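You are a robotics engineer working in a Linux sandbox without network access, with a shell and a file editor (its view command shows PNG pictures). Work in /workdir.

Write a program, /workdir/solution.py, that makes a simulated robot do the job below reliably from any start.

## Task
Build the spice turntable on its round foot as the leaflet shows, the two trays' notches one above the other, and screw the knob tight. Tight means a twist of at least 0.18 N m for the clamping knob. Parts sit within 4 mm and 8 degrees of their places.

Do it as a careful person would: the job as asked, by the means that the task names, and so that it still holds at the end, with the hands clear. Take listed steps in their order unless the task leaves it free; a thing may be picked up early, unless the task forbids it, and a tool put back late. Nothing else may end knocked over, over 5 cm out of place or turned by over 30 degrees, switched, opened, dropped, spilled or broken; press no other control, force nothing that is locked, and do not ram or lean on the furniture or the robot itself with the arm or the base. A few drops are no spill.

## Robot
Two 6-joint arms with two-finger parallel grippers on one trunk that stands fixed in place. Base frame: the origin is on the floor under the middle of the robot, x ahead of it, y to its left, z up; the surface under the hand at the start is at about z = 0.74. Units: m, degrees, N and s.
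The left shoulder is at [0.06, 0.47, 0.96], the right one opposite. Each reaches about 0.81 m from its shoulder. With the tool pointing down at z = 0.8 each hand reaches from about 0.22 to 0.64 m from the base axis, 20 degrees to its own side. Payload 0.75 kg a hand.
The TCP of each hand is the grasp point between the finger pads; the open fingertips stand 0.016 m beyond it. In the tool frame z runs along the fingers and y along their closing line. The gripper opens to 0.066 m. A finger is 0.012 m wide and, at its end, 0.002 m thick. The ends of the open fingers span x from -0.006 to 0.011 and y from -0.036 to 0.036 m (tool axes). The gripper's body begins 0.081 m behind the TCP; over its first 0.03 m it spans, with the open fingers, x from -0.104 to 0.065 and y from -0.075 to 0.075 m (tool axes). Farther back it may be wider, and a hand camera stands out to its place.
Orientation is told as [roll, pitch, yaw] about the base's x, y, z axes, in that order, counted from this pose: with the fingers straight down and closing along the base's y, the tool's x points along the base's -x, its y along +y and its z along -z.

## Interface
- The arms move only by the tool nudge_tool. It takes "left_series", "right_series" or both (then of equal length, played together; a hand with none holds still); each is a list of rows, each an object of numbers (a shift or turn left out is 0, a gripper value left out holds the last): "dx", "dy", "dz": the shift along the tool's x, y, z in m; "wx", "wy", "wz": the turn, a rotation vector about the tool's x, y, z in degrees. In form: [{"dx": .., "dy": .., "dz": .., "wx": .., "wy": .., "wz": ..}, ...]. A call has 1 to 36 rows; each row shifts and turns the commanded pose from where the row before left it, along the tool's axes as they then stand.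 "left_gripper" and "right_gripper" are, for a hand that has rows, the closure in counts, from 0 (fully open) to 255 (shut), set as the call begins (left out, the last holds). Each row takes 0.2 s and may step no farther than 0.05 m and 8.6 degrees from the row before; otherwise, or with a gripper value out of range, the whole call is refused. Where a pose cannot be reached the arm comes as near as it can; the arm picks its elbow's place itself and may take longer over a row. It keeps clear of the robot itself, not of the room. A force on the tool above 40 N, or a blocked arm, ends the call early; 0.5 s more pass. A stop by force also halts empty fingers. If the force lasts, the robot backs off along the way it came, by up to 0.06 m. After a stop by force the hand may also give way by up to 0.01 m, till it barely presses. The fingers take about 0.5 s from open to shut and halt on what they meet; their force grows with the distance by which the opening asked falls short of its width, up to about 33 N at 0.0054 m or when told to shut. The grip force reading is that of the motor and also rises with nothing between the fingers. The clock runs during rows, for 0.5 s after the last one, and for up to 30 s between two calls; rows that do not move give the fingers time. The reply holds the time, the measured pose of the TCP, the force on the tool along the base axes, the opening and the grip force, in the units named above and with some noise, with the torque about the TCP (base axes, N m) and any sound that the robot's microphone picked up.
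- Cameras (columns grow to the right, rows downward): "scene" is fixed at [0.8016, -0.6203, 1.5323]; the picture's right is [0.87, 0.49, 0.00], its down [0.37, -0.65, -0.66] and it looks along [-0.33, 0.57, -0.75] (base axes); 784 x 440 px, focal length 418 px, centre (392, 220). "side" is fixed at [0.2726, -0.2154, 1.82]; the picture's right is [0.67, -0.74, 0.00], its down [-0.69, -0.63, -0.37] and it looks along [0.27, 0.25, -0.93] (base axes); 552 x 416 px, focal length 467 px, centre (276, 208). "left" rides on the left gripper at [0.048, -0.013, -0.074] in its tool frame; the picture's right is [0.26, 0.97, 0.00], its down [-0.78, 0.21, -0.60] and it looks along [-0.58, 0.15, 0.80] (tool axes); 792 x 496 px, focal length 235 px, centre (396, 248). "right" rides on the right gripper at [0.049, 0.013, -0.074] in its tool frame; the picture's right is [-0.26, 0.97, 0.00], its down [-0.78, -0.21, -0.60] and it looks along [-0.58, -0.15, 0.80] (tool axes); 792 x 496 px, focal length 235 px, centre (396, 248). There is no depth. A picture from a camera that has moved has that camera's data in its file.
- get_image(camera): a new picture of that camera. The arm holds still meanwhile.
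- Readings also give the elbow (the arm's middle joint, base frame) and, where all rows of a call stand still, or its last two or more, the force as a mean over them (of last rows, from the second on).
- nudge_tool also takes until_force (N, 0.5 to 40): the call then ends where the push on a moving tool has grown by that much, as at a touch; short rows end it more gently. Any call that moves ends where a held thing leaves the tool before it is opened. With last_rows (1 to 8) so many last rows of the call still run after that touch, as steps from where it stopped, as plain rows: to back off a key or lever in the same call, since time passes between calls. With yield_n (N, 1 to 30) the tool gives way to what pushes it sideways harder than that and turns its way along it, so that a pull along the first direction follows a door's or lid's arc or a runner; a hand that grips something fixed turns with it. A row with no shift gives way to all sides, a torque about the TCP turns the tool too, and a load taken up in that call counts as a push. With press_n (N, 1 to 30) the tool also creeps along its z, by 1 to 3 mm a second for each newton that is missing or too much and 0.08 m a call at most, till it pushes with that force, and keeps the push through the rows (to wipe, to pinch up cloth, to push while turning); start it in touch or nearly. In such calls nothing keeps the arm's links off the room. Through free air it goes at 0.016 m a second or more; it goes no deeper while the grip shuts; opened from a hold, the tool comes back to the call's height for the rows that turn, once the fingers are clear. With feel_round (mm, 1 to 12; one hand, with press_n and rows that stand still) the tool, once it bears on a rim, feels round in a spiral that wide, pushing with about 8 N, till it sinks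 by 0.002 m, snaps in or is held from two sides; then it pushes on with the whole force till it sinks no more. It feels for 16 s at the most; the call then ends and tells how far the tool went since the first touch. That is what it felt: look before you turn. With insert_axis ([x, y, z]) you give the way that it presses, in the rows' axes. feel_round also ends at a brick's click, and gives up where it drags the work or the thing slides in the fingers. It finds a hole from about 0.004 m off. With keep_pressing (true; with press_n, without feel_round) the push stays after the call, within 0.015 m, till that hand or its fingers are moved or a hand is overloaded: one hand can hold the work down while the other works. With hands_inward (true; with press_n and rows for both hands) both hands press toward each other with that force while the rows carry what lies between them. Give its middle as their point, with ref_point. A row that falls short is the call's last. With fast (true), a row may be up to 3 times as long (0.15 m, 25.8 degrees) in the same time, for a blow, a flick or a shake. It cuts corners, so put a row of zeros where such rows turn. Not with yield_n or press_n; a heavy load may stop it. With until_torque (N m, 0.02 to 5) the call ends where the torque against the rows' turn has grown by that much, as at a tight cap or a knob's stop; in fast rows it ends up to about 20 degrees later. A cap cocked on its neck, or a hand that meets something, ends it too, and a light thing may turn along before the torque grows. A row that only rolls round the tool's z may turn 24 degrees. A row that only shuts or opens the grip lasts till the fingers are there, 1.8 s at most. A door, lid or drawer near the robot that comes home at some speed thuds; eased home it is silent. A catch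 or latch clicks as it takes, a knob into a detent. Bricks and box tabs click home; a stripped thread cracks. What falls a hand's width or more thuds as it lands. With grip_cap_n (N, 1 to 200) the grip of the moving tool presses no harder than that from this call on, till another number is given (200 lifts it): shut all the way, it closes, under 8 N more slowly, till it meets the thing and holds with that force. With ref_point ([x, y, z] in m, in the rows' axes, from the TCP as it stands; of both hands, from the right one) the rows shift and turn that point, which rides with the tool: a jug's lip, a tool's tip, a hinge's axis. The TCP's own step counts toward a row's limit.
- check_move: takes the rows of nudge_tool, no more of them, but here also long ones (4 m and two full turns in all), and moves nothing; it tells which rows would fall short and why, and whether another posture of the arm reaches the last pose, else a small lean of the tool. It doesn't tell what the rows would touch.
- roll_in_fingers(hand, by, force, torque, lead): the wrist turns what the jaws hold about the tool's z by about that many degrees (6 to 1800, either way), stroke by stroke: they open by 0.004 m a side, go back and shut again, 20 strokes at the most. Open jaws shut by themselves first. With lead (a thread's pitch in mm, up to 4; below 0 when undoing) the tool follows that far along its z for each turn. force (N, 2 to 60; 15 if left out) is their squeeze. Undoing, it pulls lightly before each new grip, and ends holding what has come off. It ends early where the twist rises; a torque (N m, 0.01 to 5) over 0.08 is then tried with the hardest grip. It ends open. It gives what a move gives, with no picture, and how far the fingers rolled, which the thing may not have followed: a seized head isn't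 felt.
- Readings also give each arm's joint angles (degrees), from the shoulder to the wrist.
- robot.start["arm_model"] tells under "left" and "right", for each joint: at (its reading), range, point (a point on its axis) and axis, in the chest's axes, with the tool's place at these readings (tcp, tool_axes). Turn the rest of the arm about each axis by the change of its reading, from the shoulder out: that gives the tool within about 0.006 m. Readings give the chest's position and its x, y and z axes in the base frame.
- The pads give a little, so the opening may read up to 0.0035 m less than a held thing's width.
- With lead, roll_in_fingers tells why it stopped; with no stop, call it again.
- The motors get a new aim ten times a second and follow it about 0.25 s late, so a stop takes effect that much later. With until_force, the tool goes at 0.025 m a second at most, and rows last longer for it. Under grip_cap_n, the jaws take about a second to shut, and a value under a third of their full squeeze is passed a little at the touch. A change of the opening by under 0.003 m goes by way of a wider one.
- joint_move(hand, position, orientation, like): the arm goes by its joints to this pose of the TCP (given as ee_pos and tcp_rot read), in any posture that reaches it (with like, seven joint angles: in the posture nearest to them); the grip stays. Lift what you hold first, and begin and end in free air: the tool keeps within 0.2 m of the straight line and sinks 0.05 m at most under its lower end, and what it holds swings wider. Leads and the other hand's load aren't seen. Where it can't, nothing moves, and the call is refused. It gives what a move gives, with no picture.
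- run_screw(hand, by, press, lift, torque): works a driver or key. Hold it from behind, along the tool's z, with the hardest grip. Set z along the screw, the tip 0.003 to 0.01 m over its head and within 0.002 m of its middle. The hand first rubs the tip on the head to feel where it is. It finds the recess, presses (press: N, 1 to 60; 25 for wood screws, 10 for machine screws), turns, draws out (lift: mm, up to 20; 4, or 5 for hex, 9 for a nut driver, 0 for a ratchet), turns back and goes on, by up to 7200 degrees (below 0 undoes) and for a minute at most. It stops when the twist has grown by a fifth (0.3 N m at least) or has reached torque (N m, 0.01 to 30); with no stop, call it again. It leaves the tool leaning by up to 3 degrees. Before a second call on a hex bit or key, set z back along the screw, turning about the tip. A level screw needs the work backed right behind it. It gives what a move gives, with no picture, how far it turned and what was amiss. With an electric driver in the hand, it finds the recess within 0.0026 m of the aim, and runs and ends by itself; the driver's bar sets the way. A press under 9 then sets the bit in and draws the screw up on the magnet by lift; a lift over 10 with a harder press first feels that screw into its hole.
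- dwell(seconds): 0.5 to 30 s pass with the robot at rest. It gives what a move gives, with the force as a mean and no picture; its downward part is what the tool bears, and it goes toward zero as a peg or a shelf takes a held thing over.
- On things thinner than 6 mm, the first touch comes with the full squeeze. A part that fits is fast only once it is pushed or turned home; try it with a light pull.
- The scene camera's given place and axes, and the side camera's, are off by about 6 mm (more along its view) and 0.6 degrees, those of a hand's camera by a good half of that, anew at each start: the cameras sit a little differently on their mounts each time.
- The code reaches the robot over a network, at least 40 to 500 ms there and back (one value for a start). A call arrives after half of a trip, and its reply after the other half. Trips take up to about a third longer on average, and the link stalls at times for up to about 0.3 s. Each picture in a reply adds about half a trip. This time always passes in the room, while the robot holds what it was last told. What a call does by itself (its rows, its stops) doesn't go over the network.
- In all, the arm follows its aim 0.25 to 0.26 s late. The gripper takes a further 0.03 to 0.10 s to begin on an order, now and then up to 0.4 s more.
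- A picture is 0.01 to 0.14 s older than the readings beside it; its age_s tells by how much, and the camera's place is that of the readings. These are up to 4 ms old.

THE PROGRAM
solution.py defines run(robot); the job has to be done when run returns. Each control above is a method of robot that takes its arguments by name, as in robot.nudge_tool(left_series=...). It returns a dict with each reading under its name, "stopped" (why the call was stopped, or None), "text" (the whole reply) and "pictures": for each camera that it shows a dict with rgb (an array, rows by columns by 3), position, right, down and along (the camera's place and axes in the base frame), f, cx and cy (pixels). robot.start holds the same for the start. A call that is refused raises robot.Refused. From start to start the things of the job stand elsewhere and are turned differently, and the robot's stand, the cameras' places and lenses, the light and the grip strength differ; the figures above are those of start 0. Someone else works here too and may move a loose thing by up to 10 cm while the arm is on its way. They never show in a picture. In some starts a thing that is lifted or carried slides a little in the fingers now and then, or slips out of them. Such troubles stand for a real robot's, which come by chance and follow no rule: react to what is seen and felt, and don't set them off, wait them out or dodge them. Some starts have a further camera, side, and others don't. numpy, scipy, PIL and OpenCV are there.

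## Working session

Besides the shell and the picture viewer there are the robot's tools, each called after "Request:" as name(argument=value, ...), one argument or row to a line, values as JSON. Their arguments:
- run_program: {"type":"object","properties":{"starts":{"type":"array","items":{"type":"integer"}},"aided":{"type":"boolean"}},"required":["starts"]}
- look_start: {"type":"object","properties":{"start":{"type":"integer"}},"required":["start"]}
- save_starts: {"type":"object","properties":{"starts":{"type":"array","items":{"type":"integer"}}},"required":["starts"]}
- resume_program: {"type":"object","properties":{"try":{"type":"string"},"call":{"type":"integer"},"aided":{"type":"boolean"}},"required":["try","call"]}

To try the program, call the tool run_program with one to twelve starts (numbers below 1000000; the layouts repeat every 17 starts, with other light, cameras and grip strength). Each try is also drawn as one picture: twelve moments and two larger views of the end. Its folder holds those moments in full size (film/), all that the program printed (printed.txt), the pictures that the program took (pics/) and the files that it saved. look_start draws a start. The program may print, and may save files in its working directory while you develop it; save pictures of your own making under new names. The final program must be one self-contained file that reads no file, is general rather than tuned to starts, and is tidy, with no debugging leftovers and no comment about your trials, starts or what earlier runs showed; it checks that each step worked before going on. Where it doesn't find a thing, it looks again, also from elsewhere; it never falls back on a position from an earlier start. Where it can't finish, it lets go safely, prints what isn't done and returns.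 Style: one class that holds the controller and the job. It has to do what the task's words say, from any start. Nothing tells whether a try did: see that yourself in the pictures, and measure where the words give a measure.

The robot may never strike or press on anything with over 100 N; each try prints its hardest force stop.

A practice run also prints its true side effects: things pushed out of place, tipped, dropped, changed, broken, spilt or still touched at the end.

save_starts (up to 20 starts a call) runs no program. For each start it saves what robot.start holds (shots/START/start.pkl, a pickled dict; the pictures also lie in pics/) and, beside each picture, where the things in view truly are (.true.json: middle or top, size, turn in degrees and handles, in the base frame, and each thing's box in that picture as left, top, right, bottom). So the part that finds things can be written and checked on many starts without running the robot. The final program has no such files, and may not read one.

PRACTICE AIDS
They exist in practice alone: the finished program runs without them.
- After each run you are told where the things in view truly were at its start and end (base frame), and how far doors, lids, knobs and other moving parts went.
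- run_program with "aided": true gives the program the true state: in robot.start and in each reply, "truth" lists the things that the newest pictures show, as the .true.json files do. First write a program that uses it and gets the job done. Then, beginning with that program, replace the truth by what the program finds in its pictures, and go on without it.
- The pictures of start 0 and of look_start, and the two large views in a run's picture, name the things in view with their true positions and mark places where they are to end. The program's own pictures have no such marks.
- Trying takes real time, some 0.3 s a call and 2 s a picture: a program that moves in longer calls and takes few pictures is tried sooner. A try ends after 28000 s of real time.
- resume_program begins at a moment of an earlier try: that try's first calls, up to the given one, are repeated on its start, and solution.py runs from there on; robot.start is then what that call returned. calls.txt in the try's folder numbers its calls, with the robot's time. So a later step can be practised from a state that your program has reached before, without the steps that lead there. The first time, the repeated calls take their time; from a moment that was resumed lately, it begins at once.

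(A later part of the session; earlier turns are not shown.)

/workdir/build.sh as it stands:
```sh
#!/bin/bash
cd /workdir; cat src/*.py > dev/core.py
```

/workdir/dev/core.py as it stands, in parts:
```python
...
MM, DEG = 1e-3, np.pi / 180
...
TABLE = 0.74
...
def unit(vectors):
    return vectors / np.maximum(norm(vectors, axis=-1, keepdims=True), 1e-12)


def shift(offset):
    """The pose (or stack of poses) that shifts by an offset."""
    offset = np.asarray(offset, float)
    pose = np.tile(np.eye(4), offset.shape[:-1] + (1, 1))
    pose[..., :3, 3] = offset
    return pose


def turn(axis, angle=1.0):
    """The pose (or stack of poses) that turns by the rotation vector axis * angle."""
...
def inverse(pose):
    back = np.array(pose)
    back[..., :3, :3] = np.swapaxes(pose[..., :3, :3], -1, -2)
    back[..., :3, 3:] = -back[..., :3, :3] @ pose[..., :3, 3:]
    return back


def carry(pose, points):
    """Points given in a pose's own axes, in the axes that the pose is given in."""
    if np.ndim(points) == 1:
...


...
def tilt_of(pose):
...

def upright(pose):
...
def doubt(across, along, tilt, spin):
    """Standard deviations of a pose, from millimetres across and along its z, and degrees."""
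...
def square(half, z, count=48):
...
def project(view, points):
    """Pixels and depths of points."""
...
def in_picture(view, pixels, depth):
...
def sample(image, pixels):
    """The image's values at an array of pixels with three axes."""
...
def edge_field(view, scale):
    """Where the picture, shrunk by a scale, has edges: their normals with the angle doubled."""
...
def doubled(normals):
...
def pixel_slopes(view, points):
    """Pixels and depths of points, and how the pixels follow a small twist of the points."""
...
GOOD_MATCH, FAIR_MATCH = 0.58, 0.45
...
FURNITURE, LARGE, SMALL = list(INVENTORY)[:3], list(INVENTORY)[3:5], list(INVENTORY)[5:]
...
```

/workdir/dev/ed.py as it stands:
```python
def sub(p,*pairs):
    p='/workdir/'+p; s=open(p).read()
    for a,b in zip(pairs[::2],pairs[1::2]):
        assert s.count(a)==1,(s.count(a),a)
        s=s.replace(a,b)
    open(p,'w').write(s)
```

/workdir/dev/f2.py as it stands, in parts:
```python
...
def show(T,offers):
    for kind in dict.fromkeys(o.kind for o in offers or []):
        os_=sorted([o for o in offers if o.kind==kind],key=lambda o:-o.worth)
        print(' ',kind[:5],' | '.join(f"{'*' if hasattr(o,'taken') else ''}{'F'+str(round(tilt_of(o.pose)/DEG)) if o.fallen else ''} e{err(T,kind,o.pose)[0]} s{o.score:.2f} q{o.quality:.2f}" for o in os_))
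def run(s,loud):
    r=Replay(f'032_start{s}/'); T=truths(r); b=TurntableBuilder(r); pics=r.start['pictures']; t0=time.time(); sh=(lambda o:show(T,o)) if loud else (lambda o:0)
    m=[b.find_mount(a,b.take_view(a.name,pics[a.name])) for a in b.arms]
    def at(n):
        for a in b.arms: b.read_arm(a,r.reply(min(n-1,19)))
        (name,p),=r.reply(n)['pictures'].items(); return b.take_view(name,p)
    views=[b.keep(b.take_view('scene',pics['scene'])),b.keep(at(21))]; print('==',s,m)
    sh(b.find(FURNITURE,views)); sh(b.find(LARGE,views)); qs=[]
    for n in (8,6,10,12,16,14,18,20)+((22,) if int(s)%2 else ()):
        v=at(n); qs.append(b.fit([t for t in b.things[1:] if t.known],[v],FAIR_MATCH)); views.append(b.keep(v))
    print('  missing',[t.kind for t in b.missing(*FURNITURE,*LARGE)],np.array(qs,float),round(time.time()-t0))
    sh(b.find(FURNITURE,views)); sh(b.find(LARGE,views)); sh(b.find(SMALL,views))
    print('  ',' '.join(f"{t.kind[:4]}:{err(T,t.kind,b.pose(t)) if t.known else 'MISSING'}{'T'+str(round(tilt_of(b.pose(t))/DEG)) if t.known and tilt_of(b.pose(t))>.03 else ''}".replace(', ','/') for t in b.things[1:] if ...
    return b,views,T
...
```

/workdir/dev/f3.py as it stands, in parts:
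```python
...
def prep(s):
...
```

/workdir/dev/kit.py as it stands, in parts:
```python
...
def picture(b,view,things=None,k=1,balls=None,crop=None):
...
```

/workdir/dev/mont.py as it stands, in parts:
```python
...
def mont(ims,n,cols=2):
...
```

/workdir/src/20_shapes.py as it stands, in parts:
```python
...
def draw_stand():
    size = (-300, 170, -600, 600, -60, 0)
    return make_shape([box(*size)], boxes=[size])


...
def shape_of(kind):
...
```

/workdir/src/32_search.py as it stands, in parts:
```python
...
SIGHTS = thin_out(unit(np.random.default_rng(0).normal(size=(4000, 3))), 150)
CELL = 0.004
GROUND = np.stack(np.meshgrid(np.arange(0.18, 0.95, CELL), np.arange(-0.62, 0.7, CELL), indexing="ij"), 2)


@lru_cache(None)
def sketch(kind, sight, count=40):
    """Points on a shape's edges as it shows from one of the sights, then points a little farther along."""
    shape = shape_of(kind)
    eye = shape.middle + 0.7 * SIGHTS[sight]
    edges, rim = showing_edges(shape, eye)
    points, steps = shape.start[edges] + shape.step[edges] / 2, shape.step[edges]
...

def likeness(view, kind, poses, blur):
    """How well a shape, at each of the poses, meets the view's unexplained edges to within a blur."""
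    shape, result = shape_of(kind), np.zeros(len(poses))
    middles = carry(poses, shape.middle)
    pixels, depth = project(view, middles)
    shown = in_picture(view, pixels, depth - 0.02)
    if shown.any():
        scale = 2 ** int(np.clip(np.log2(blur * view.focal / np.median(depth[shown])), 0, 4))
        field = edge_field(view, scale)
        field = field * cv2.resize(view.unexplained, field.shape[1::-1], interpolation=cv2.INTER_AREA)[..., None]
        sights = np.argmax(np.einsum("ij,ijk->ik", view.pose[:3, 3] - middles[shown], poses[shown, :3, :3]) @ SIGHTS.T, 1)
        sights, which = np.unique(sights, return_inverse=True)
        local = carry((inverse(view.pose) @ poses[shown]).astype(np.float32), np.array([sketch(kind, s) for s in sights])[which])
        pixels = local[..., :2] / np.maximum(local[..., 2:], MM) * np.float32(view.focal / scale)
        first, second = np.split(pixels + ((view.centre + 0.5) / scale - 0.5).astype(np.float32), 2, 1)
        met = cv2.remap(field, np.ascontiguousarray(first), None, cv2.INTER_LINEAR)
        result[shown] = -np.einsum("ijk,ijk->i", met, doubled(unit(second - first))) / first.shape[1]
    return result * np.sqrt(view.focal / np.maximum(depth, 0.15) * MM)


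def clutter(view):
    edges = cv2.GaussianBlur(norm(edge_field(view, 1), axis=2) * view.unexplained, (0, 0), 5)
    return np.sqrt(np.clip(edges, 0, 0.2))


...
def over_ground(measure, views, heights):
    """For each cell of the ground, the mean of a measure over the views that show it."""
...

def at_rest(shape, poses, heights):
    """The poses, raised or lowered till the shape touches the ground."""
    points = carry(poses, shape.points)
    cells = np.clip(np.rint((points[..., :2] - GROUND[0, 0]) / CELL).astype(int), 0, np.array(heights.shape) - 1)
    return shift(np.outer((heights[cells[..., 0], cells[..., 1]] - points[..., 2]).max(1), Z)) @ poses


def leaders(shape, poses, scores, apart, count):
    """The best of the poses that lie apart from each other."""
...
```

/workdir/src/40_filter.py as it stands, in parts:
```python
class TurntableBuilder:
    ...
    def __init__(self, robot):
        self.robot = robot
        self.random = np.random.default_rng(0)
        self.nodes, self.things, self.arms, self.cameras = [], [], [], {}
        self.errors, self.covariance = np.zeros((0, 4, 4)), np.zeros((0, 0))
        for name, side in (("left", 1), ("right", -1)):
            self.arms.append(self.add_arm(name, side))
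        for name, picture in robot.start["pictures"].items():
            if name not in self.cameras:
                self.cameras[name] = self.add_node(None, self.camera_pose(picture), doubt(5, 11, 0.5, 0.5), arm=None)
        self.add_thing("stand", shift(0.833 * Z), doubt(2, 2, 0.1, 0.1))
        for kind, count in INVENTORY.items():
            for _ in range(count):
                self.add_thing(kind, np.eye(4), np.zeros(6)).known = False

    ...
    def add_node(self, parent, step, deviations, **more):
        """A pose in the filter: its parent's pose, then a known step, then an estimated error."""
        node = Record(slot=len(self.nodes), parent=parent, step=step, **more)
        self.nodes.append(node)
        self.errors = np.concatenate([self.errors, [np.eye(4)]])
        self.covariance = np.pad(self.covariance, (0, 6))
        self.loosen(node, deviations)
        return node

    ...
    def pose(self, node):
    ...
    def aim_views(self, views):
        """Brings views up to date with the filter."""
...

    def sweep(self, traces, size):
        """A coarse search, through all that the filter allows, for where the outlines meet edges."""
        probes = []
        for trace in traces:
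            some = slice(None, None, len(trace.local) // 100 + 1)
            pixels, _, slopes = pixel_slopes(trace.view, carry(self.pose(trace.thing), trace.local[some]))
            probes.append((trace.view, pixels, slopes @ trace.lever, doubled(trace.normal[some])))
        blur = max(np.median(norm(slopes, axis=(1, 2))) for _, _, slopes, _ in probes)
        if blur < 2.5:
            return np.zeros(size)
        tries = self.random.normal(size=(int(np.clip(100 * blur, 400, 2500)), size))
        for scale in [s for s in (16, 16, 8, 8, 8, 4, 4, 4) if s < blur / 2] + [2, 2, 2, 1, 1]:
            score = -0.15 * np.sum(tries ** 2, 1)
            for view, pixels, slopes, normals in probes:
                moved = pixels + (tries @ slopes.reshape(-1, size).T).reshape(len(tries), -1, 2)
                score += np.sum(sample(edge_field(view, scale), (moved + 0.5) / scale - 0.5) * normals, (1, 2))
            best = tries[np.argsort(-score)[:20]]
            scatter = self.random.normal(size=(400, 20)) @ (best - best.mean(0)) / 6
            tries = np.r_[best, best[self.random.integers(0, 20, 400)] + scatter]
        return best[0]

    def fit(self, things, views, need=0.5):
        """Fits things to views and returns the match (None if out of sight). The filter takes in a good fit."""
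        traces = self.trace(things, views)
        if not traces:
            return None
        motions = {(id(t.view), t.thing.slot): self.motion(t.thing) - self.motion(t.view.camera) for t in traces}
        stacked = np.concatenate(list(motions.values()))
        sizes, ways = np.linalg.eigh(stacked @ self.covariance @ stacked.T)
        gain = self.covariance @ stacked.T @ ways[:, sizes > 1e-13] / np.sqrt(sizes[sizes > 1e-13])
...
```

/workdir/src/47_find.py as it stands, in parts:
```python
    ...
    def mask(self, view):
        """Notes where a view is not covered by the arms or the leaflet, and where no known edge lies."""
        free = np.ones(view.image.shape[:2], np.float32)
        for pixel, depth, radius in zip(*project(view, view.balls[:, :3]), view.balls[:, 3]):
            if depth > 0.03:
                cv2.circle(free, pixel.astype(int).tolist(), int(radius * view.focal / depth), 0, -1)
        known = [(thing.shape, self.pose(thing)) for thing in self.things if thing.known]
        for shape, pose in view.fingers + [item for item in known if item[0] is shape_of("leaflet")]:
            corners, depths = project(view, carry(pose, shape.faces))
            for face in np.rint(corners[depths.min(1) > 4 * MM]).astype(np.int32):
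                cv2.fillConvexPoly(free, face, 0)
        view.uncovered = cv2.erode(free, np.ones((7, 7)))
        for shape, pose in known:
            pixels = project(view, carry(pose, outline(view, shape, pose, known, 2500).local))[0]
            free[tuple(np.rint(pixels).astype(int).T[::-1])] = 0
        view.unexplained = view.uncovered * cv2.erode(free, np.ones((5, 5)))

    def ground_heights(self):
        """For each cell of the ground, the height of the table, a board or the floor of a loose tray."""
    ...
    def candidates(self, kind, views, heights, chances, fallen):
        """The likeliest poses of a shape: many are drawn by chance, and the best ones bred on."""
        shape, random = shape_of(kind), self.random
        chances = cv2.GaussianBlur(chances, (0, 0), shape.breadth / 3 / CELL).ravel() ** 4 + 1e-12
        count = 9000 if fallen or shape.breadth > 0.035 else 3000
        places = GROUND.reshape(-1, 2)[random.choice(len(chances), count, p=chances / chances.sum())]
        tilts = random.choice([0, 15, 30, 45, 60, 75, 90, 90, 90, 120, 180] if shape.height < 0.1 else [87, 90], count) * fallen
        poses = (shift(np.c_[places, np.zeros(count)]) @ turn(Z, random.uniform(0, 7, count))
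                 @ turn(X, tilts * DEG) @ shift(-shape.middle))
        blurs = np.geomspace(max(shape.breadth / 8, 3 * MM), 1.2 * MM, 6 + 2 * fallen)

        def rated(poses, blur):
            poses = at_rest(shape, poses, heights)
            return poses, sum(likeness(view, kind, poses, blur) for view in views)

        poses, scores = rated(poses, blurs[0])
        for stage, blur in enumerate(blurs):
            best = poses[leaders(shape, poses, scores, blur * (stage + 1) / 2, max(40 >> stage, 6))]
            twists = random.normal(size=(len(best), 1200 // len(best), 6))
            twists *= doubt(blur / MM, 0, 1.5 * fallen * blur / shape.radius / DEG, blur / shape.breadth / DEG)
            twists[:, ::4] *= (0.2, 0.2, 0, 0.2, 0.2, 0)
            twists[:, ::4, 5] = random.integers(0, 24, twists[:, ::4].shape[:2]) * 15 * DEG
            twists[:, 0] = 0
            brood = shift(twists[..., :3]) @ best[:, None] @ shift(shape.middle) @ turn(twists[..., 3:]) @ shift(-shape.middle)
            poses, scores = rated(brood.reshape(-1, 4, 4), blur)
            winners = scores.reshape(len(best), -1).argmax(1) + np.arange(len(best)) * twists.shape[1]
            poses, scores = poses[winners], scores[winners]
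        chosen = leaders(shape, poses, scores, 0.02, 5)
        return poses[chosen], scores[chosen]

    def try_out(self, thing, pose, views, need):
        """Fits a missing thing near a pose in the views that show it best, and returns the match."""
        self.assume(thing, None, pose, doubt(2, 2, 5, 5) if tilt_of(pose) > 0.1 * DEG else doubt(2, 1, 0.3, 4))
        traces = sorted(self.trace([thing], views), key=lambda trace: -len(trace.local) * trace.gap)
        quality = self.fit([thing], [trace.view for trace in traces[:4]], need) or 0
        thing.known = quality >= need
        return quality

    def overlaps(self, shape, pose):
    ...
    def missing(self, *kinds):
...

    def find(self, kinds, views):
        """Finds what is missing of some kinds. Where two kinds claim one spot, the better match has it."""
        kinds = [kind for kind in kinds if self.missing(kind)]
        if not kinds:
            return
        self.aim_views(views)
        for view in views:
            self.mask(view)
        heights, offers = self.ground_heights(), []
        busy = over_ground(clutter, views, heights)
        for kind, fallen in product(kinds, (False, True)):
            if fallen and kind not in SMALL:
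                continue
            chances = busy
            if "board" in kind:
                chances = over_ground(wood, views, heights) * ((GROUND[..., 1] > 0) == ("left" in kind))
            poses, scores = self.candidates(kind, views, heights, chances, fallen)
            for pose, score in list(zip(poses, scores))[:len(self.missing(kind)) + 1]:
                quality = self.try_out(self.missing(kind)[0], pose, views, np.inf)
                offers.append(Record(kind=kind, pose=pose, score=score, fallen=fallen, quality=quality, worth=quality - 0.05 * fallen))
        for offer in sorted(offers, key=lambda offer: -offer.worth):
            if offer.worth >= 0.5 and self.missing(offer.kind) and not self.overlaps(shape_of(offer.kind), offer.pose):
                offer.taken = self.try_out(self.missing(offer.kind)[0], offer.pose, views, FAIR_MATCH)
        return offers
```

```bash
cd /workdir && sed -i 's/^out={}$/out={}\nif __name__!="__main__": sys.argv=[0,"x"]/' dev/f3.py && cat > /tmp/a.py <<'EOF'
import sys; sys.path.insert(0,'/workdir/dev')
from f3 import *
ims=[]
for s in (11,7):
    b,views,T=prep(s); ims+=[picture(b,views[k]) for k in (4,6)]
mont(ims,'v/m.jpg',2)
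EOF
export OMP_NUM_THREADS=1; python3 /tmp/a.py
```

```text
11 [True, True] [0.46 0.64 0.61 0.62 0.45 0.5  0.   0.   0.67 0.69] [-1.07  1.39 -1.96  0.18 -0.43  0.09]
7 [True, True] [0.71 0.72 0.82 0.71 0.43 0.67 0.   0.7  0.68 0.73] [ 0.78 -1.12  7.99  0.19  0.46  0.2 ]
```

View /workdir/v/m.jpg

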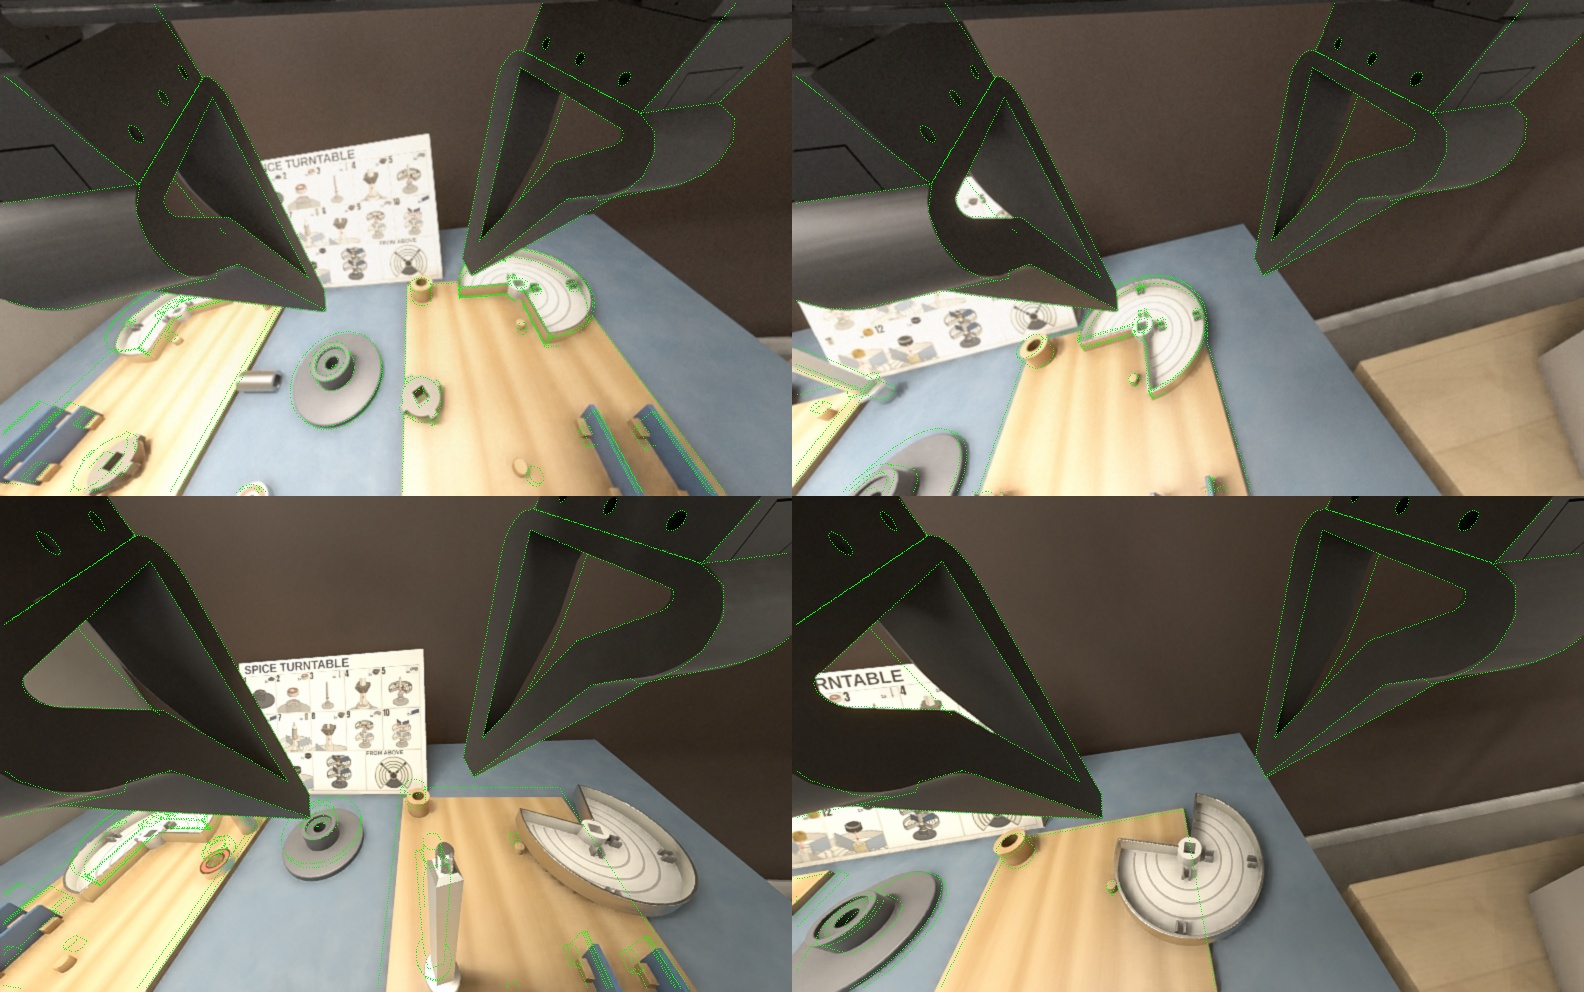

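```bash
cd /workdir && python3 - <<'EOF'
import sys; sys.path.insert(0,'dev')
from ed import sub
s=open('src/40_filter.py').read(); a=s.index('    def sweep('); e=s.index('    def fit(')
s=s[:a]+'''    def sweep(self, traces, size):
        """A coarse search, through all that the filter allows, for where the outlines meet edges."""
        probes, across = [], []
        for trace in traces:
            some = slice(None, None, len(trace.local) // 100 + 1)
            pixels, _, slopes = pixel_slopes(trace.view, carry(self.pose(trace.thing), trace.local[some]))
            probes.append((trace.view, pixels, slopes @ trace.lever, doubled(trace.normal[some])))
            across.extend(np.einsum("ij,ijk->ik", trace.normal[some], slopes @ trace.lever))
        _, blurs, ways = np.linalg.svd(np.array(across) / np.sqrt(len(across)), full_matrices=False)
        if norm(blurs) < 1.8:
            return np.zeros(size)
        ways, blurs = ways[blurs > 0.25], blurs[blurs > 0.25]
        tries = 1.1 * self.random.normal(size=(int(np.clip(200 * norm(blurs), 400, 3000)), len(ways)))
        for scale in [s for s in (16, 16, 8, 8, 8, 4, 4, 4) if s < norm(blurs) / 1.5] + [2, 2, 2, 1, 1]:
            score = -0.15 * np.sum(tries ** 2, 1)
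            for view, pixels, slopes, normals in probes:
                moved = pixels + (tries @ (slopes.reshape(-1, size) @ ways.T).T).reshape(len(tries), -1, 2)
                score += np.einsum("ijk,jk->i", sample(edge_field(view, scale), (moved + 0.5) / scale - 0.5), normals)
            best = tries[np.argsort(-score)[:20]]
            scatter = self.random.normal(size=(400, len(ways))) * self.random.uniform(0.15, 1, (400, 1))
            tries = np.r_[best, np.repeat(best, 20, 0) + scatter * np.minimum(scale / blurs, 0.9)]
        return best[0] @ ways

'''+s[e:]
open('src/40_filter.py','w').write(s)
EOF
./build.sh; export OMP_NUM_THREADS=1; time (python3 dev/f3.py a 0 1 2 5 7 9 & python3 dev/f3.py b 11 12 14 15 16 27; wait)
```

```text
11 [True, True] [0.76 0.71 0.78 0.78 0.79 0.77 0.75 0.78 0.68 0.74] [-1.62 -5.2  -5.24 -0.14 -0.45  0.36]
12 [True, True] [0.77 0.73 0.83 0.74 0.79 0.75 0.78 0.77 0.71 0.71] [ 1.55 -3.01  6.38 -0.73  0.29  0.31]
14 [True, True] [0.77 0.74 0.77 0.78 0.76 0.7  0.63 0.73 0.75 0.72] [ 2.34 -6.69 -8.4  -0.45  0.   -0.59]
15 [True, True] [0.79 0.75 0.83 0.8  0.81 0.68 0.72 0.71 0.71 0.69] [-2.18 -5.88 -8.09  0.04  0.42 -0.2 ]
16 [True, True] [0.8  0.8  0.82 0.82 0.8  0.78 0.7  0.72 0.7  0.7 ] [ -8.11   2.43 -12.48   0.35   0.46  -0.28]
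27 [True, True] [0.78 0.79 0.83 0.81 0.83 0.79 0.76 0.83 0.66 0.72] [ -3.11  -1.5  -11.18  -0.2   -0.35   0.06]
0 [True, True] [0.75 0.76 0.86 0.77 0.76 0.76 0.8  0.68 0.74 0.75] [ 1.18 -1.17 -2.7   0.   -0.52 -0.01]
1 [True, True] [0.8  0.79 0.85 0.79 0.81 0.79 0.7  0.78 0.68 0.73] [-5.79 -2.67  2.69 -0.18 -0.49 -0.08]
2 [True, True] [0.8  0.76 0.82 0.72 0.74 0.77 0.8  0.71 0.68 0.74] [ 3.68 -3.69 -4.69  0.11  0.01  0.79]
5 [True, True] [0.76 0.65 0.84 0.69 0.81 0.77 0.71 0.75 0.74 0.66] [ 1.43 -5.73  3.71  0.03  0.05  0.41]
7 [True, True] [0.72 0.72 0.82 0.71 0.79 0.78 0.77 0.75 0.67 0.72] [ 2.33 -1.65  7.06  0.17  0.41  0.21]
9 [True, True] [0.77 0.73 0.8  0.78 0.82 0.82 0.82 0.77 0.69 0.7 ] [-1.94  2.01 -8.02 -0.2   0.09 -0.17]
real	0m25.686s
user	0m41.625s
sys	0m0.692s
```

```bash
cd /workdir && python3 - <<'EOF'
import sys; sys.path.insert(0,'dev')
from ed import sub
s=open('src/32_search.py').read(); a=s.index('def likeness('); e=s.index('def clutter(')
s=s[:a]+'''def tints(view):
    """Each pixel's lightness, warmth and greenness against the table's colour."""
    pixels, depth = project(view, np.dstack([GROUND, np.full(GROUND.shape[:2], TABLE)]))
    colours = sample(view.image, pixels)[in_picture(view, pixels, depth) & (sample(view.uncovered, pixels) > 0.9)]
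    colours = colours[colours[:, 2] > colours[:, 0]]
    table = np.median(colours, 0) if len(colours) > 50 else np.float32([105, 125, 142])
    red, green, blue = np.log((cv2.GaussianBlur(view.image, (0, 0), 1) + 10) / (table + 10)).transpose(2, 0, 1)
    return np.dstack([green, red - blue, green - (red + blue) / 2])


def tint_match(kind, values):
    """How well tints suit a kind of part, from 0 to 1."""
    mean, spread = np.float32(TINTS[kind])
    return (1 + np.sum(((values - mean) / spread) ** 2, -1) / 12) ** -3


def likeness(views, kind, poses, blur):
    """How well a shape, at each of the poses, meets unexplained edges to within a blur, and suits the colours."""
    shape = shape_of(kind)
    middles = carry(poses, shape.middle)
    scores, colours, weights = np.zeros((3, len(poses)))
    for view in views:
        pixels, depth = project(view, middles)
        shown = in_picture(view, pixels, depth - 0.02)
        if not shown.any():
            continue
        scale = 2 ** int(np.clip(np.log2(blur * view.focal / np.median(depth[shown])), 0, 4))
        field = edge_field(view, scale)
        sights = np.argmax(np.einsum("ij,ijk->ik", view.pose[:3, 3] - middles[shown], poses[shown, :3, :3]) @ SIGHTS.T, 1)
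        sights, which = np.unique(sights, return_inverse=True)
        local = carry(np.float32(inverse(view.pose) @ poses[shown]), np.array([sketch(kind, s) for s in sights])[which])
        local = local[..., :2] / np.maximum(local[..., 2:], MM) * np.float32(view.focal) + np.float32(view.centre)
        first, second = np.split(local, 2, 1)
        met = np.einsum("ijk,ijk->ij", sample(field, (first + 0.5) / scale - 0.5), -doubled(unit(second - first)))
        weight, score = np.sqrt(view.focal / np.maximum(depth[shown], 0.15) * MM), np.mean(met * sample(view.unexplained, first), 1)
        seen = weight * sample(view.uncovered, first[:, ::3]).mean(1)
        if kind in TINTS:
            inside = sample(view.tints, 0.72 * first[:, ::3] + 0.28 * pixels[shown, None])
            score *= 0.15 + tint_match(kind, inside).mean(1)
            colours[shown] += seen * tint_match(kind, inside.mean(1))
        scores[shown] += weight * score
        weights[shown] += seen
    return scores / (weights + 1), colours / (weights + 1e-6)


'''+s[e:]
s=s.replace('''indexing="ij"), 2)
''','''indexing="ij"), 2)
# The mean and the spread of the small parts' tints.
TINTS = {
    "divider": ((-0.45, -0.1, -0.03), (0.2, 0.16, 0.025)), "pole": ((0.15, 0.36, 0.01), (0.25, 0.1, 0.02)),
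    "support": ((-0.1, 0.35, 0.0), (0.22, 0.07, 0.015)), "tube": ((-0.12, 0.35, 0.01), (0.2, 0.2, 0.02)),
    "knob": ((-0.6, 0.28, -0.02), (0.3, 0.08, 0.015)), "bearing": ((0.0, 0.55, -0.05), (0.22, 0.3, 0.022)),
    "collar": ((-0.2, 1.0, 0.2), (0.4, 0.28, 0.07)),
}
''')
open('src/32_search.py','w').write(s)
sub('src/47_find.py',"sum(likeness(view, kind, poses, blur) for view in views)","likeness(views, kind, poses, blur)[0]",
"view.uncovered = cv2.erode(free, np.ones((7, 7)))","view.uncovered = cv2.erode(free, np.ones((7, 7)), borderValue=0)\n        view.tints = tints(view)",
'''        chosen = leaders(shape, poses, scores, 0.02, 5)
        return poses[chosen], scores[chosen]
''','''        return poses[leaders(shape, poses, scores, 0.02, min(len(self.missing(kind)) + 1, 3))]
''','''            poses, scores = self.candidates(kind, views, heights, chances, fallen)
            for pose, score in list(zip(poses, scores))[:len(self.missing(kind)) + 1]:
                quality = self.try_out(self.missing(kind)[0], pose, views, np.inf)
                offers.append(Record(kind=kind, pose=pose, score=score, fallen=fallen, quality=quality, worth=quality - 0.05 * fallen))
''','''            poses = self.candidates(kind, views, heights, chances, fallen)
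            for pose, score, colour in zip(poses, *likeness(views, kind, poses, MM)):
                quality = self.try_out(self.missing(kind)[0], pose, views, np.inf)
                worth = quality - 0.05 * fallen - 0.5 * max(0.6 - colour, 0) * (kind in TINTS)
                offers.append(Record(kind=kind, pose=pose, score=score, colour=colour, fallen=fallen, quality=quality, worth=worth))
''','''        kinds = [kind for kind in kinds if self.missing(kind)]
        if not kinds:
            return
        self.aim_views(views)
''','''        self.aim_views(views)
        for board, x in product(self.things[1:3], (0.06, 0.115)):
            rack = self.pose(board) @ shift((-x if "left" in board.kind else x, -0.115, 0.012)) @ turn(Z, np.pi / 2)
            if "divider" in kinds and self.missing("divider") and board.known and not self.overlaps(shape_of("divider"), rack):
                self.try_out(self.missing("divider")[0], upright(rack), views, FAIR_MATCH)
        kinds = [kind for kind in kinds if self.missing(kind)]
        if not kinds:
            return
''')
sub('src/20_shapes.py',"size = (-300, 170, -600, 600, -60, 0)","size = (-300, 170, -600, 600, -93, 0)")
sub('dev/f2.py',"s{o.score:.2f} q","s{o.score:.2f} c{o.colour:.2f} q","qs.append(b.fit([t for t in b.things[1:] if t.known],[v],FAIR_MATCH))","qs.append(next((q for q in (b.fit([t for t in b.things[1:] if t.known],[v],.6) for _ in range(3)) if q and q>=.6),0))")
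EOF
cat > dev/f4.py <<'EOF'
import sys; A=sys.argv[1:]
from f3 import *
from f2 import show
for s in A:
    b,views,T=prep(s)
    for t in b.things:
        if t.kind in SMALL: t.known=False
    b.find(FURNITURE+LARGE,views); t0=time.time(); show(T,b.find(SMALL,views)); print('missing',[t.kind for t in b.missing()],time.time()-t0)
EOF
./build.sh; export OMP_NUM_THREADS=1; (python3 dev/f4.py 1 9 >/tmp/a.txt & python3 dev/f4.py 11 16 > /tmp/b.txt; wait); cat /tmp/a.txt /tmp/b.txt | sed 's/0\././g'
```

```text
1 [True, True] [.8  .79 .85 .79 .81 .79 .7  .78 .68 .73] [-5.79 -2.67  2.69 -.18 -.49 -.08]
  pole * e0 s.17 c.80 q.76 | F90 e429 s.09 c.57 q.36 |  e637 s.09 c.59 q.25 | F94 e414 s.12 c.72 q.27
  suppo * e1 s.17 c.63 q.68 | *F4 e1 s.13 c.55 q.71 | F5 e2 s.17 c.67 q.67 |  e0 s.13 c.53 q.63 | F32 e448 s.13 c.67 q.34 |  e444 s.07 c.67 q.28
  tube * e0 s.13 c.48 q.87 | F35 e409 s.12 c.72 q.42 | F56 e467 s.09 c.74 q.33 |  e256 s.07 c.07 q.28
  beari * e2 s.29 c.71 q.81 | F177 e2 s.30 c.71 q.79 |  e90 s.08 c.33 q.19
  colla * e1 s.30 c.57 q.86 | F3 e1 s.30 c.58 q.90 |  e98 s.08 c.06 q.48 | F160 e99 s.08 c.06 q.51
  knob *F40 e1 s.27 c.67 q.63 |  e2 s.21 c.74 q.39 | F180 e205 s.13 c.09 q.66 |  e210 s.11 c.11 q.55
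missing [] 22.564443588256836
9 [True, True] [.77 .73 .8  .78 .82 .82 .82 .77 .69 .7 ] [-1.94  2.01 -8.02 -.2   .09 -.17]
  pole * e1 s.19 c.72 q.77 |  e44 s.06 c.76 q.29 | F92 e817 s.09 c.40 q.35 | F92 e796 s.08 c.37 q.00
  suppo * e1 s.16 c.77 q.62 | F2 e1 s.16 c.77 q.61 | F104 e489 s.19 c.68 q.47 |  e8 s.06 c.82 q.24 |  e126 s.06 c.38 q.19
  tube * e1 s.18 c.82 q.78 | F179 e1 s.18 c.80 q.78 | F80 e459 s.13 c.71 q.41 |  e307 s.08 c.54 q.26
  beari * e0 s.29 c.71 q.73 | F179 e2 s.28 c.74 q.73 |  e199 s.14 c.26 q.41 | F7 e198 s.15 c.28 q.39
  colla * e1 s.18 c.39 q.85 | F10 e3 s.19 c.42 q.85 |  e330 s.07 c.31 q.38 | F19 e466 s.07 c.07 q.37
  knob * e1 s.30 c.49 q.65 | F1 e1 s.30 c.51 q.65 | F179 e196 s.12 c.10 q.57 |  e369 s.10 c.35 q.30
missing ['support'] 24.596445560455322
11 [True, True] [.76 .71 .78 .78 .79 .77 .75 .78 .68 .74] [-1.62 -5.2  -5.24 -.14 -.45  .36]
  pole * e1 s.16 c.79 q.68 |  e891 s.07 c.71 q.23 | F92 e545 s.09 c.44 q.00 | F92 e593 s.09 c.42 q.00
  suppo * e1 s.16 c.61 q.66 | F0 e0 s.16 c.61 q.67 | * e1 s.11 c.47 q.61 | F3 e3 s.11 c.39 q.69 | F109 e436 s.18 c.88 q.40 |  e165 s.07 c.24 q.27
  tube F93 e2 s.19 c.70 q.48 |  e337 s.08 c.79 q.39 | F40 e336 s.13 c.56 q.35 |  e171 s.10 c.65 q.18
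  beari * e0 s.37 c.80 q.75 | F178 e1 s.36 c.81 q.73 |  e207 s.15 c.32 q.44 | F167 e208 s.17 c.34 q.40
  colla * e0 s.25 c.63 q.86 | F168 e4 s.27 c.70 q.86 |  e256 s.07 c.07 q.40 | F38 e260 s.07 c.07 q.35
  knob * e1 s.33 c.71 q.67 | F2 e0 s.33 c.73 q.58 | F180 e207 s.13 c.22 q.60 |  e201 s.10 c.25 q.37
missing ['tube'] 22.73845624923706
16 [True, True] [.8  .8  .82 .82 .8  .78 .7  .72 .7  .7 ] [ -8.11   2.43 -12.48   .35   .46  -.28]
  pole *F92 e4 s.21 c.65 q.60 | F91 e26 s.16 c.59 q.39 |  e451 s.04 c.59 q.16 |  e1305 s.05 c.15 q.29
  suppo * e0 s.18 c.71 q.71 | * e2 s.08 c.55 q.72 | F4 e2 s.17 c.68 q.71 |  e191 s.06 c.22 q.22
  tube * e1 s.21 c.72 q.79 | F2 e1 s.21 c.71 q.79 | F88 e595 s.14 c.70 q.47 |  e326 s.08 c.53 q.22
  beari F104 e290 s.19 c.41 q.70 |  e9 s.12 c.51 q.47 |  e188 s.16 c.34 q.45 | F8 e188 s.17 c.35 q.44
  colla * e2 s.25 c.53 q.86 | F175 e1 s.26 c.53 q.82 |  e353 s.05 c.07 q.36 | F64 e359 s.07 c.23 q.00
  knob * e0 s.32 c.64 q.74 | F1 e1 s.32 c.63 q.72 |  e177 s.09 c.37 q.32 | F167 e180 s.10 c.38 q.32
missing ['bearing'] 2.959179878234863
```

```bash
cd /workdir && python3 - <<'EOF'
import sys; sys.path.insert(0,'dev')
from ed import sub
s=open('src/47_find.py').read(); a=s.index('    def find(')
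s=s[:a]+'''    def find(self, kinds, views, fallen=False):
        """Finds what is missing of some kinds. Where two kinds claim one spot, the better match has it."""
        kinds = [kind for kind in kinds if self.missing(kind)]
        if not kinds:
            return
        self.aim_views(views)
        for view in views:
            self.mask(view)
        heights, offers = self.ground_heights(), []
        for kind in kinds:
            if "board" in kind:
                chances = over_ground(wood, views, heights) * ((GROUND[..., 1] > 0) == ("left" in kind))
            else:
                chances = over_ground(lambda view: clutter(view, kind), views, heights)
            poses = self.candidates(kind, views, heights, chances * self.table, fallen)
            for pose, score, colour in zip(poses, *likeness(views, kind, poses, MM)):
                steady = not fallen and (kind in FURNITURE or pose[2, 3] < value_at(heights, pose[:3, 3]) + MM)
                deviations = doubt(2, 1, 0.3, 4) if steady else doubt(3, 3, 6, 8)
                quality = self.try_out(self.missing(kind)[0], pose, deviations, views, np.inf)
                worth = quality - max(0.45 - colour, 0) * (kind in TINTS)
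                offers.append(Record(kind=kind, pose=pose, deviations=deviations, score=score, colour=colour, fallen=fallen, quality=quality, worth=worth))
        for offer in sorted(offers, key=lambda offer: -offer.worth):
            if offer.worth >= 0.53 and self.missing(offer.kind) and not self.overlaps(shape_of(offer.kind), offer.pose):
                offer.taken = self.try_out(self.missing(offer.kind)[0], offer.pose, offer.deviations, views, FAIR_MATCH)
        return offers

    def find_in_racks(self, views):
        for board, x in product(self.all_of("left board", "right board"), (0.06, 0.115)):
            rack = self.pose(board) @ shift((-x if "left" in board.kind else x, -0.115, 0.012)) @ turn(Z, np.pi / 2)
            if self.missing("divider") and board.known and not self.overlaps(shape_of("divider"), rack):
                self.try_out(self.missing("divider")[0], rack, (0.003, MM, MM / 2, 2 * DEG, DEG / 2, DEG), views, FAIR_MATCH)

    def all_of(self, *kinds):
        return [thing for thing in self.things if thing.kind in kinds]

'''
open('src/47_find.py','w').write(s)
sub('src/47_find.py',"def try_out(self, thing, pose, views, need)","def try_out(self, thing, pose, deviations, views, need)","doubt(2, 2, 5, 5) if tilt_of(pose) > 0.1 * DEG else doubt(2, 1, 0.3, 4))","deviations)",
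"return poses, likeness(views, kind, poses, blur)[0]","return poses, likeness(views, kind, poses, blur)[0] * value_at(self.table, carry(poses, shape.middle))",
'''        view.unexplained = view.uncovered * cv2.erode(free, np.ones((5, 5)))
''','''            if len(pixels) and shape.breadth < 0.045:
                cv2.fillConvexPoly(free, cv2.convexHull(np.int32(pixels)), 0)
        view.unexplained = view.uncovered * cv2.erode(free, np.ones((5, 5)))
''',"min(len(self.missing(kind)) + 1, 3)","len(self.missing(kind)) + 1")
sub('src/32_search.py','''def clutter(view):
    edges = cv2.GaussianBlur(norm(edge_field(view, 1), axis=2) * view.unexplained, (0, 0), 5)
    return np.sqrt(np.clip(edges, 0, 0.2))
''','''def clutter(view, kind):
    """How many unexplained edges, in colours that suit a kind of thing, lie round each pixel."""
    edges = cv2.magnitude(*cv2.split(edge_field(view, 1))) * view.unexplained
    edges = cv2.GaussianBlur(edges * tint_match(kind, view.tints) if kind in TINTS else edges, (0, 0), 5)
    return np.sqrt(np.clip(edges, 0, 0.2))


def blue(view):
    return np.float32(view.image[..., 2] > view.image[..., 0] + 3)
''','''def at_rest(shape, poses, heights):
    """The poses, raised or lowered till the shape touches the ground."""
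    points = carry(poses, shape.points)
    cells = np.clip(np.rint((points[..., :2] - GROUND[0, 0]) / CELL).astype(int), 0, np.array(heights.shape) - 1)
    return shift(np.outer((heights[cells[..., 0], cells[..., 1]] - points[..., 2]).max(1), Z)) @ poses
''','''def table_top(views):
    """Which cells of the ground lie on the blue table."""
    cells = np.uint8(over_ground(blue, views, np.full(GROUND.shape[:2], TABLE - 0.012)) > 0.45)
    cells = cv2.findNonZero(cv2.erode(cells, np.ones((7, 7))))
    if cells is None:
        raise RuntimeError("the table is not seen")
    return cv2.fillConvexPoly(np.zeros(GROUND.shape[:2], np.float32), cv2.convexHull(cells), 1)


def value_at(chart, points):
    """What a chart of the ground holds under points."""
    cells = np.clip(np.rint((points[..., :2] - GROUND[0, 0]) / CELL).astype(int), 0, np.array(chart.shape) - 1)
    return chart[cells[..., 0], cells[..., 1]]


def at_rest(shape, poses, heights):
    """The poses, raised or lowered till the shape touches the ground."""
    points = carry(poses, shape.points)
    return shift(np.outer((value_at(heights, points) - points[..., 2]).max(1), Z)) @ poses
''',"    return (1 + np.sum(((values - mean) / spread) ** 2, -1) / 12) ** -3","    near = 1 / (1 + np.square(values - mean) @ (1 / 12 / spread ** 2))\n    return near * near * near")
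sub('src/40_filter.py',"        for name, side in ((","        self.table = np.ones(GROUND.shape[:2], np.float32)\n        for name, side in ((")
sub('dev/f2.py',"sh(b.find(FURNITURE,views)); sh(b.find(LARGE,views)); sh(b.find(SMALL,views))","""[b.mask(v) for v in views]; b.table=table_top(views); sh(b.find(FURNITURE,views)); sh(b.find(LARGE,views)); b.find_in_racks(views); sh(b.find(SMALL,views))
    for i in range(3): show(T,b.find(SMALL+['tray'],views,True))""")
EOF
./build.sh; export OMP_NUM_THREADS=1; (python3 dev/f2.py 0 0 1 2 5 7 9 >/tmp/a.txt 2>&1 & python3 dev/f2.py 0 11 12 14 15 16 27 > /tmp/b.txt 2>&1; wait); cat /tmp/a.txt /tmp/b.txt | sed 's/0\././g; s/[()]//g; s/divi:[^ M]* //g'
```

```text
== 0 [True, True]
  missing [] [.64 .   .8  .   .67 .7  .75 .64] 6
Traceback most recent call last:
  File "/workdir/dev/f2.py", line 22, in <module>
    for s in sys.argv[2:]: runs,intsys.argv[1]
                           ~~~^^^^^^^^^^^^^^^^^^^^
  File "/workdir/dev/f2.py", line 17, in run
    [b.maskv for v in views]; b.table=table_topviews; shb.findFURNITURE,views; shb.findLARGE,views; b.find_in_racksviews; shb.findSMALL,views
                                                                                                                ~~~~~~~~~~~~~~~^^^^^^^
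  File "/workdir/dev/core.py", line 1090, in find_in_racks
    self.try_outself.missing"divider"[0], rack, .003, MM, MM / 2, 2 * DEG, DEG / 2, DEG, views, FAIR_MATCH
    ~~~~~~~~~~~~^^^^^^^^^^^^^^^^^^^^^^^^^^^^^^^^^^^^^^^^^^^^^^^^^^^^^^^^^^^^^^^^^^^^^^^^^^^^^^^^^^^^^^^^^^^^^^^^^
  File "/workdir/dev/core.py", line 1045, in try_out
    self.assumething, None, pose, deviations
    ~~~~~~~~~~~^^^^^^^^^^^^^^^^^^^^^^^^^^^^^^^
  File "/workdir/dev/core.py", line 766, in assume
    self.fadething, 0, deviations
    ~~~~~~~~~^^^^^^^^^^^^^^^^^^^^^^
  File "/workdir/dev/core.py", line 761, in fade
    self.loosennode, deviations * np.sqrt1 - keep ** 2
                      ~~~~~~~~~~~^~~~~~~~~~~~~~~~~~~~~~~~
TypeError: can't multiply sequence by non-int of type 'numpy.float64'
== 11 [True, True]
  missing ['right board'] [.   .63 .65 .78 .64 .76 .68 .78 .7 ] 5
Traceback most recent call last:
  File "/workdir/dev/f2.py", line 22, in <module>
    for s in sys.argv[2:]: runs,intsys.argv[1]
                           ~~~^^^^^^^^^^^^^^^^^^^^
  File "/workdir/dev/f2.py", line 17, in run
    [b.maskv for v in views]; b.table=table_topviews; shb.findFURNITURE,views; shb.findLARGE,views; b.find_in_racksviews; shb.findSMALL,views
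                                                                                                                ~~~~~~~~~~~~~~~^^^^^^^
  File "/workdir/dev/core.py", line 1090, in find_in_racks
    self.try_outself.missing"divider"[0], rack, .003, MM, MM / 2, 2 * DEG, DEG / 2, DEG, views, FAIR_MATCH
    ~~~~~~~~~~~~^^^^^^^^^^^^^^^^^^^^^^^^^^^^^^^^^^^^^^^^^^^^^^^^^^^^^^^^^^^^^^^^^^^^^^^^^^^^^^^^^^^^^^^^^^^^^^^^^
  File "/workdir/dev/core.py", line 1045, in try_out
    self.assumething, None, pose, deviations
    ~~~~~~~~~~~^^^^^^^^^^^^^^^^^^^^^^^^^^^^^^^
  File "/workdir/dev/core.py", line 766, in assume
    self.fadething, 0, deviations
    ~~~~~~~~~^^^^^^^^^^^^^^^^^^^^^^
  File "/workdir/dev/core.py", line 761, in fade
    self.loosennode, deviations * np.sqrt1 - keep ** 2
                      ~~~~~~~~~~~^~~~~~~~~~~~~~~~~~~~~~~~
TypeError: can't multiply sequence by non-int of type 'numpy.float64'
```

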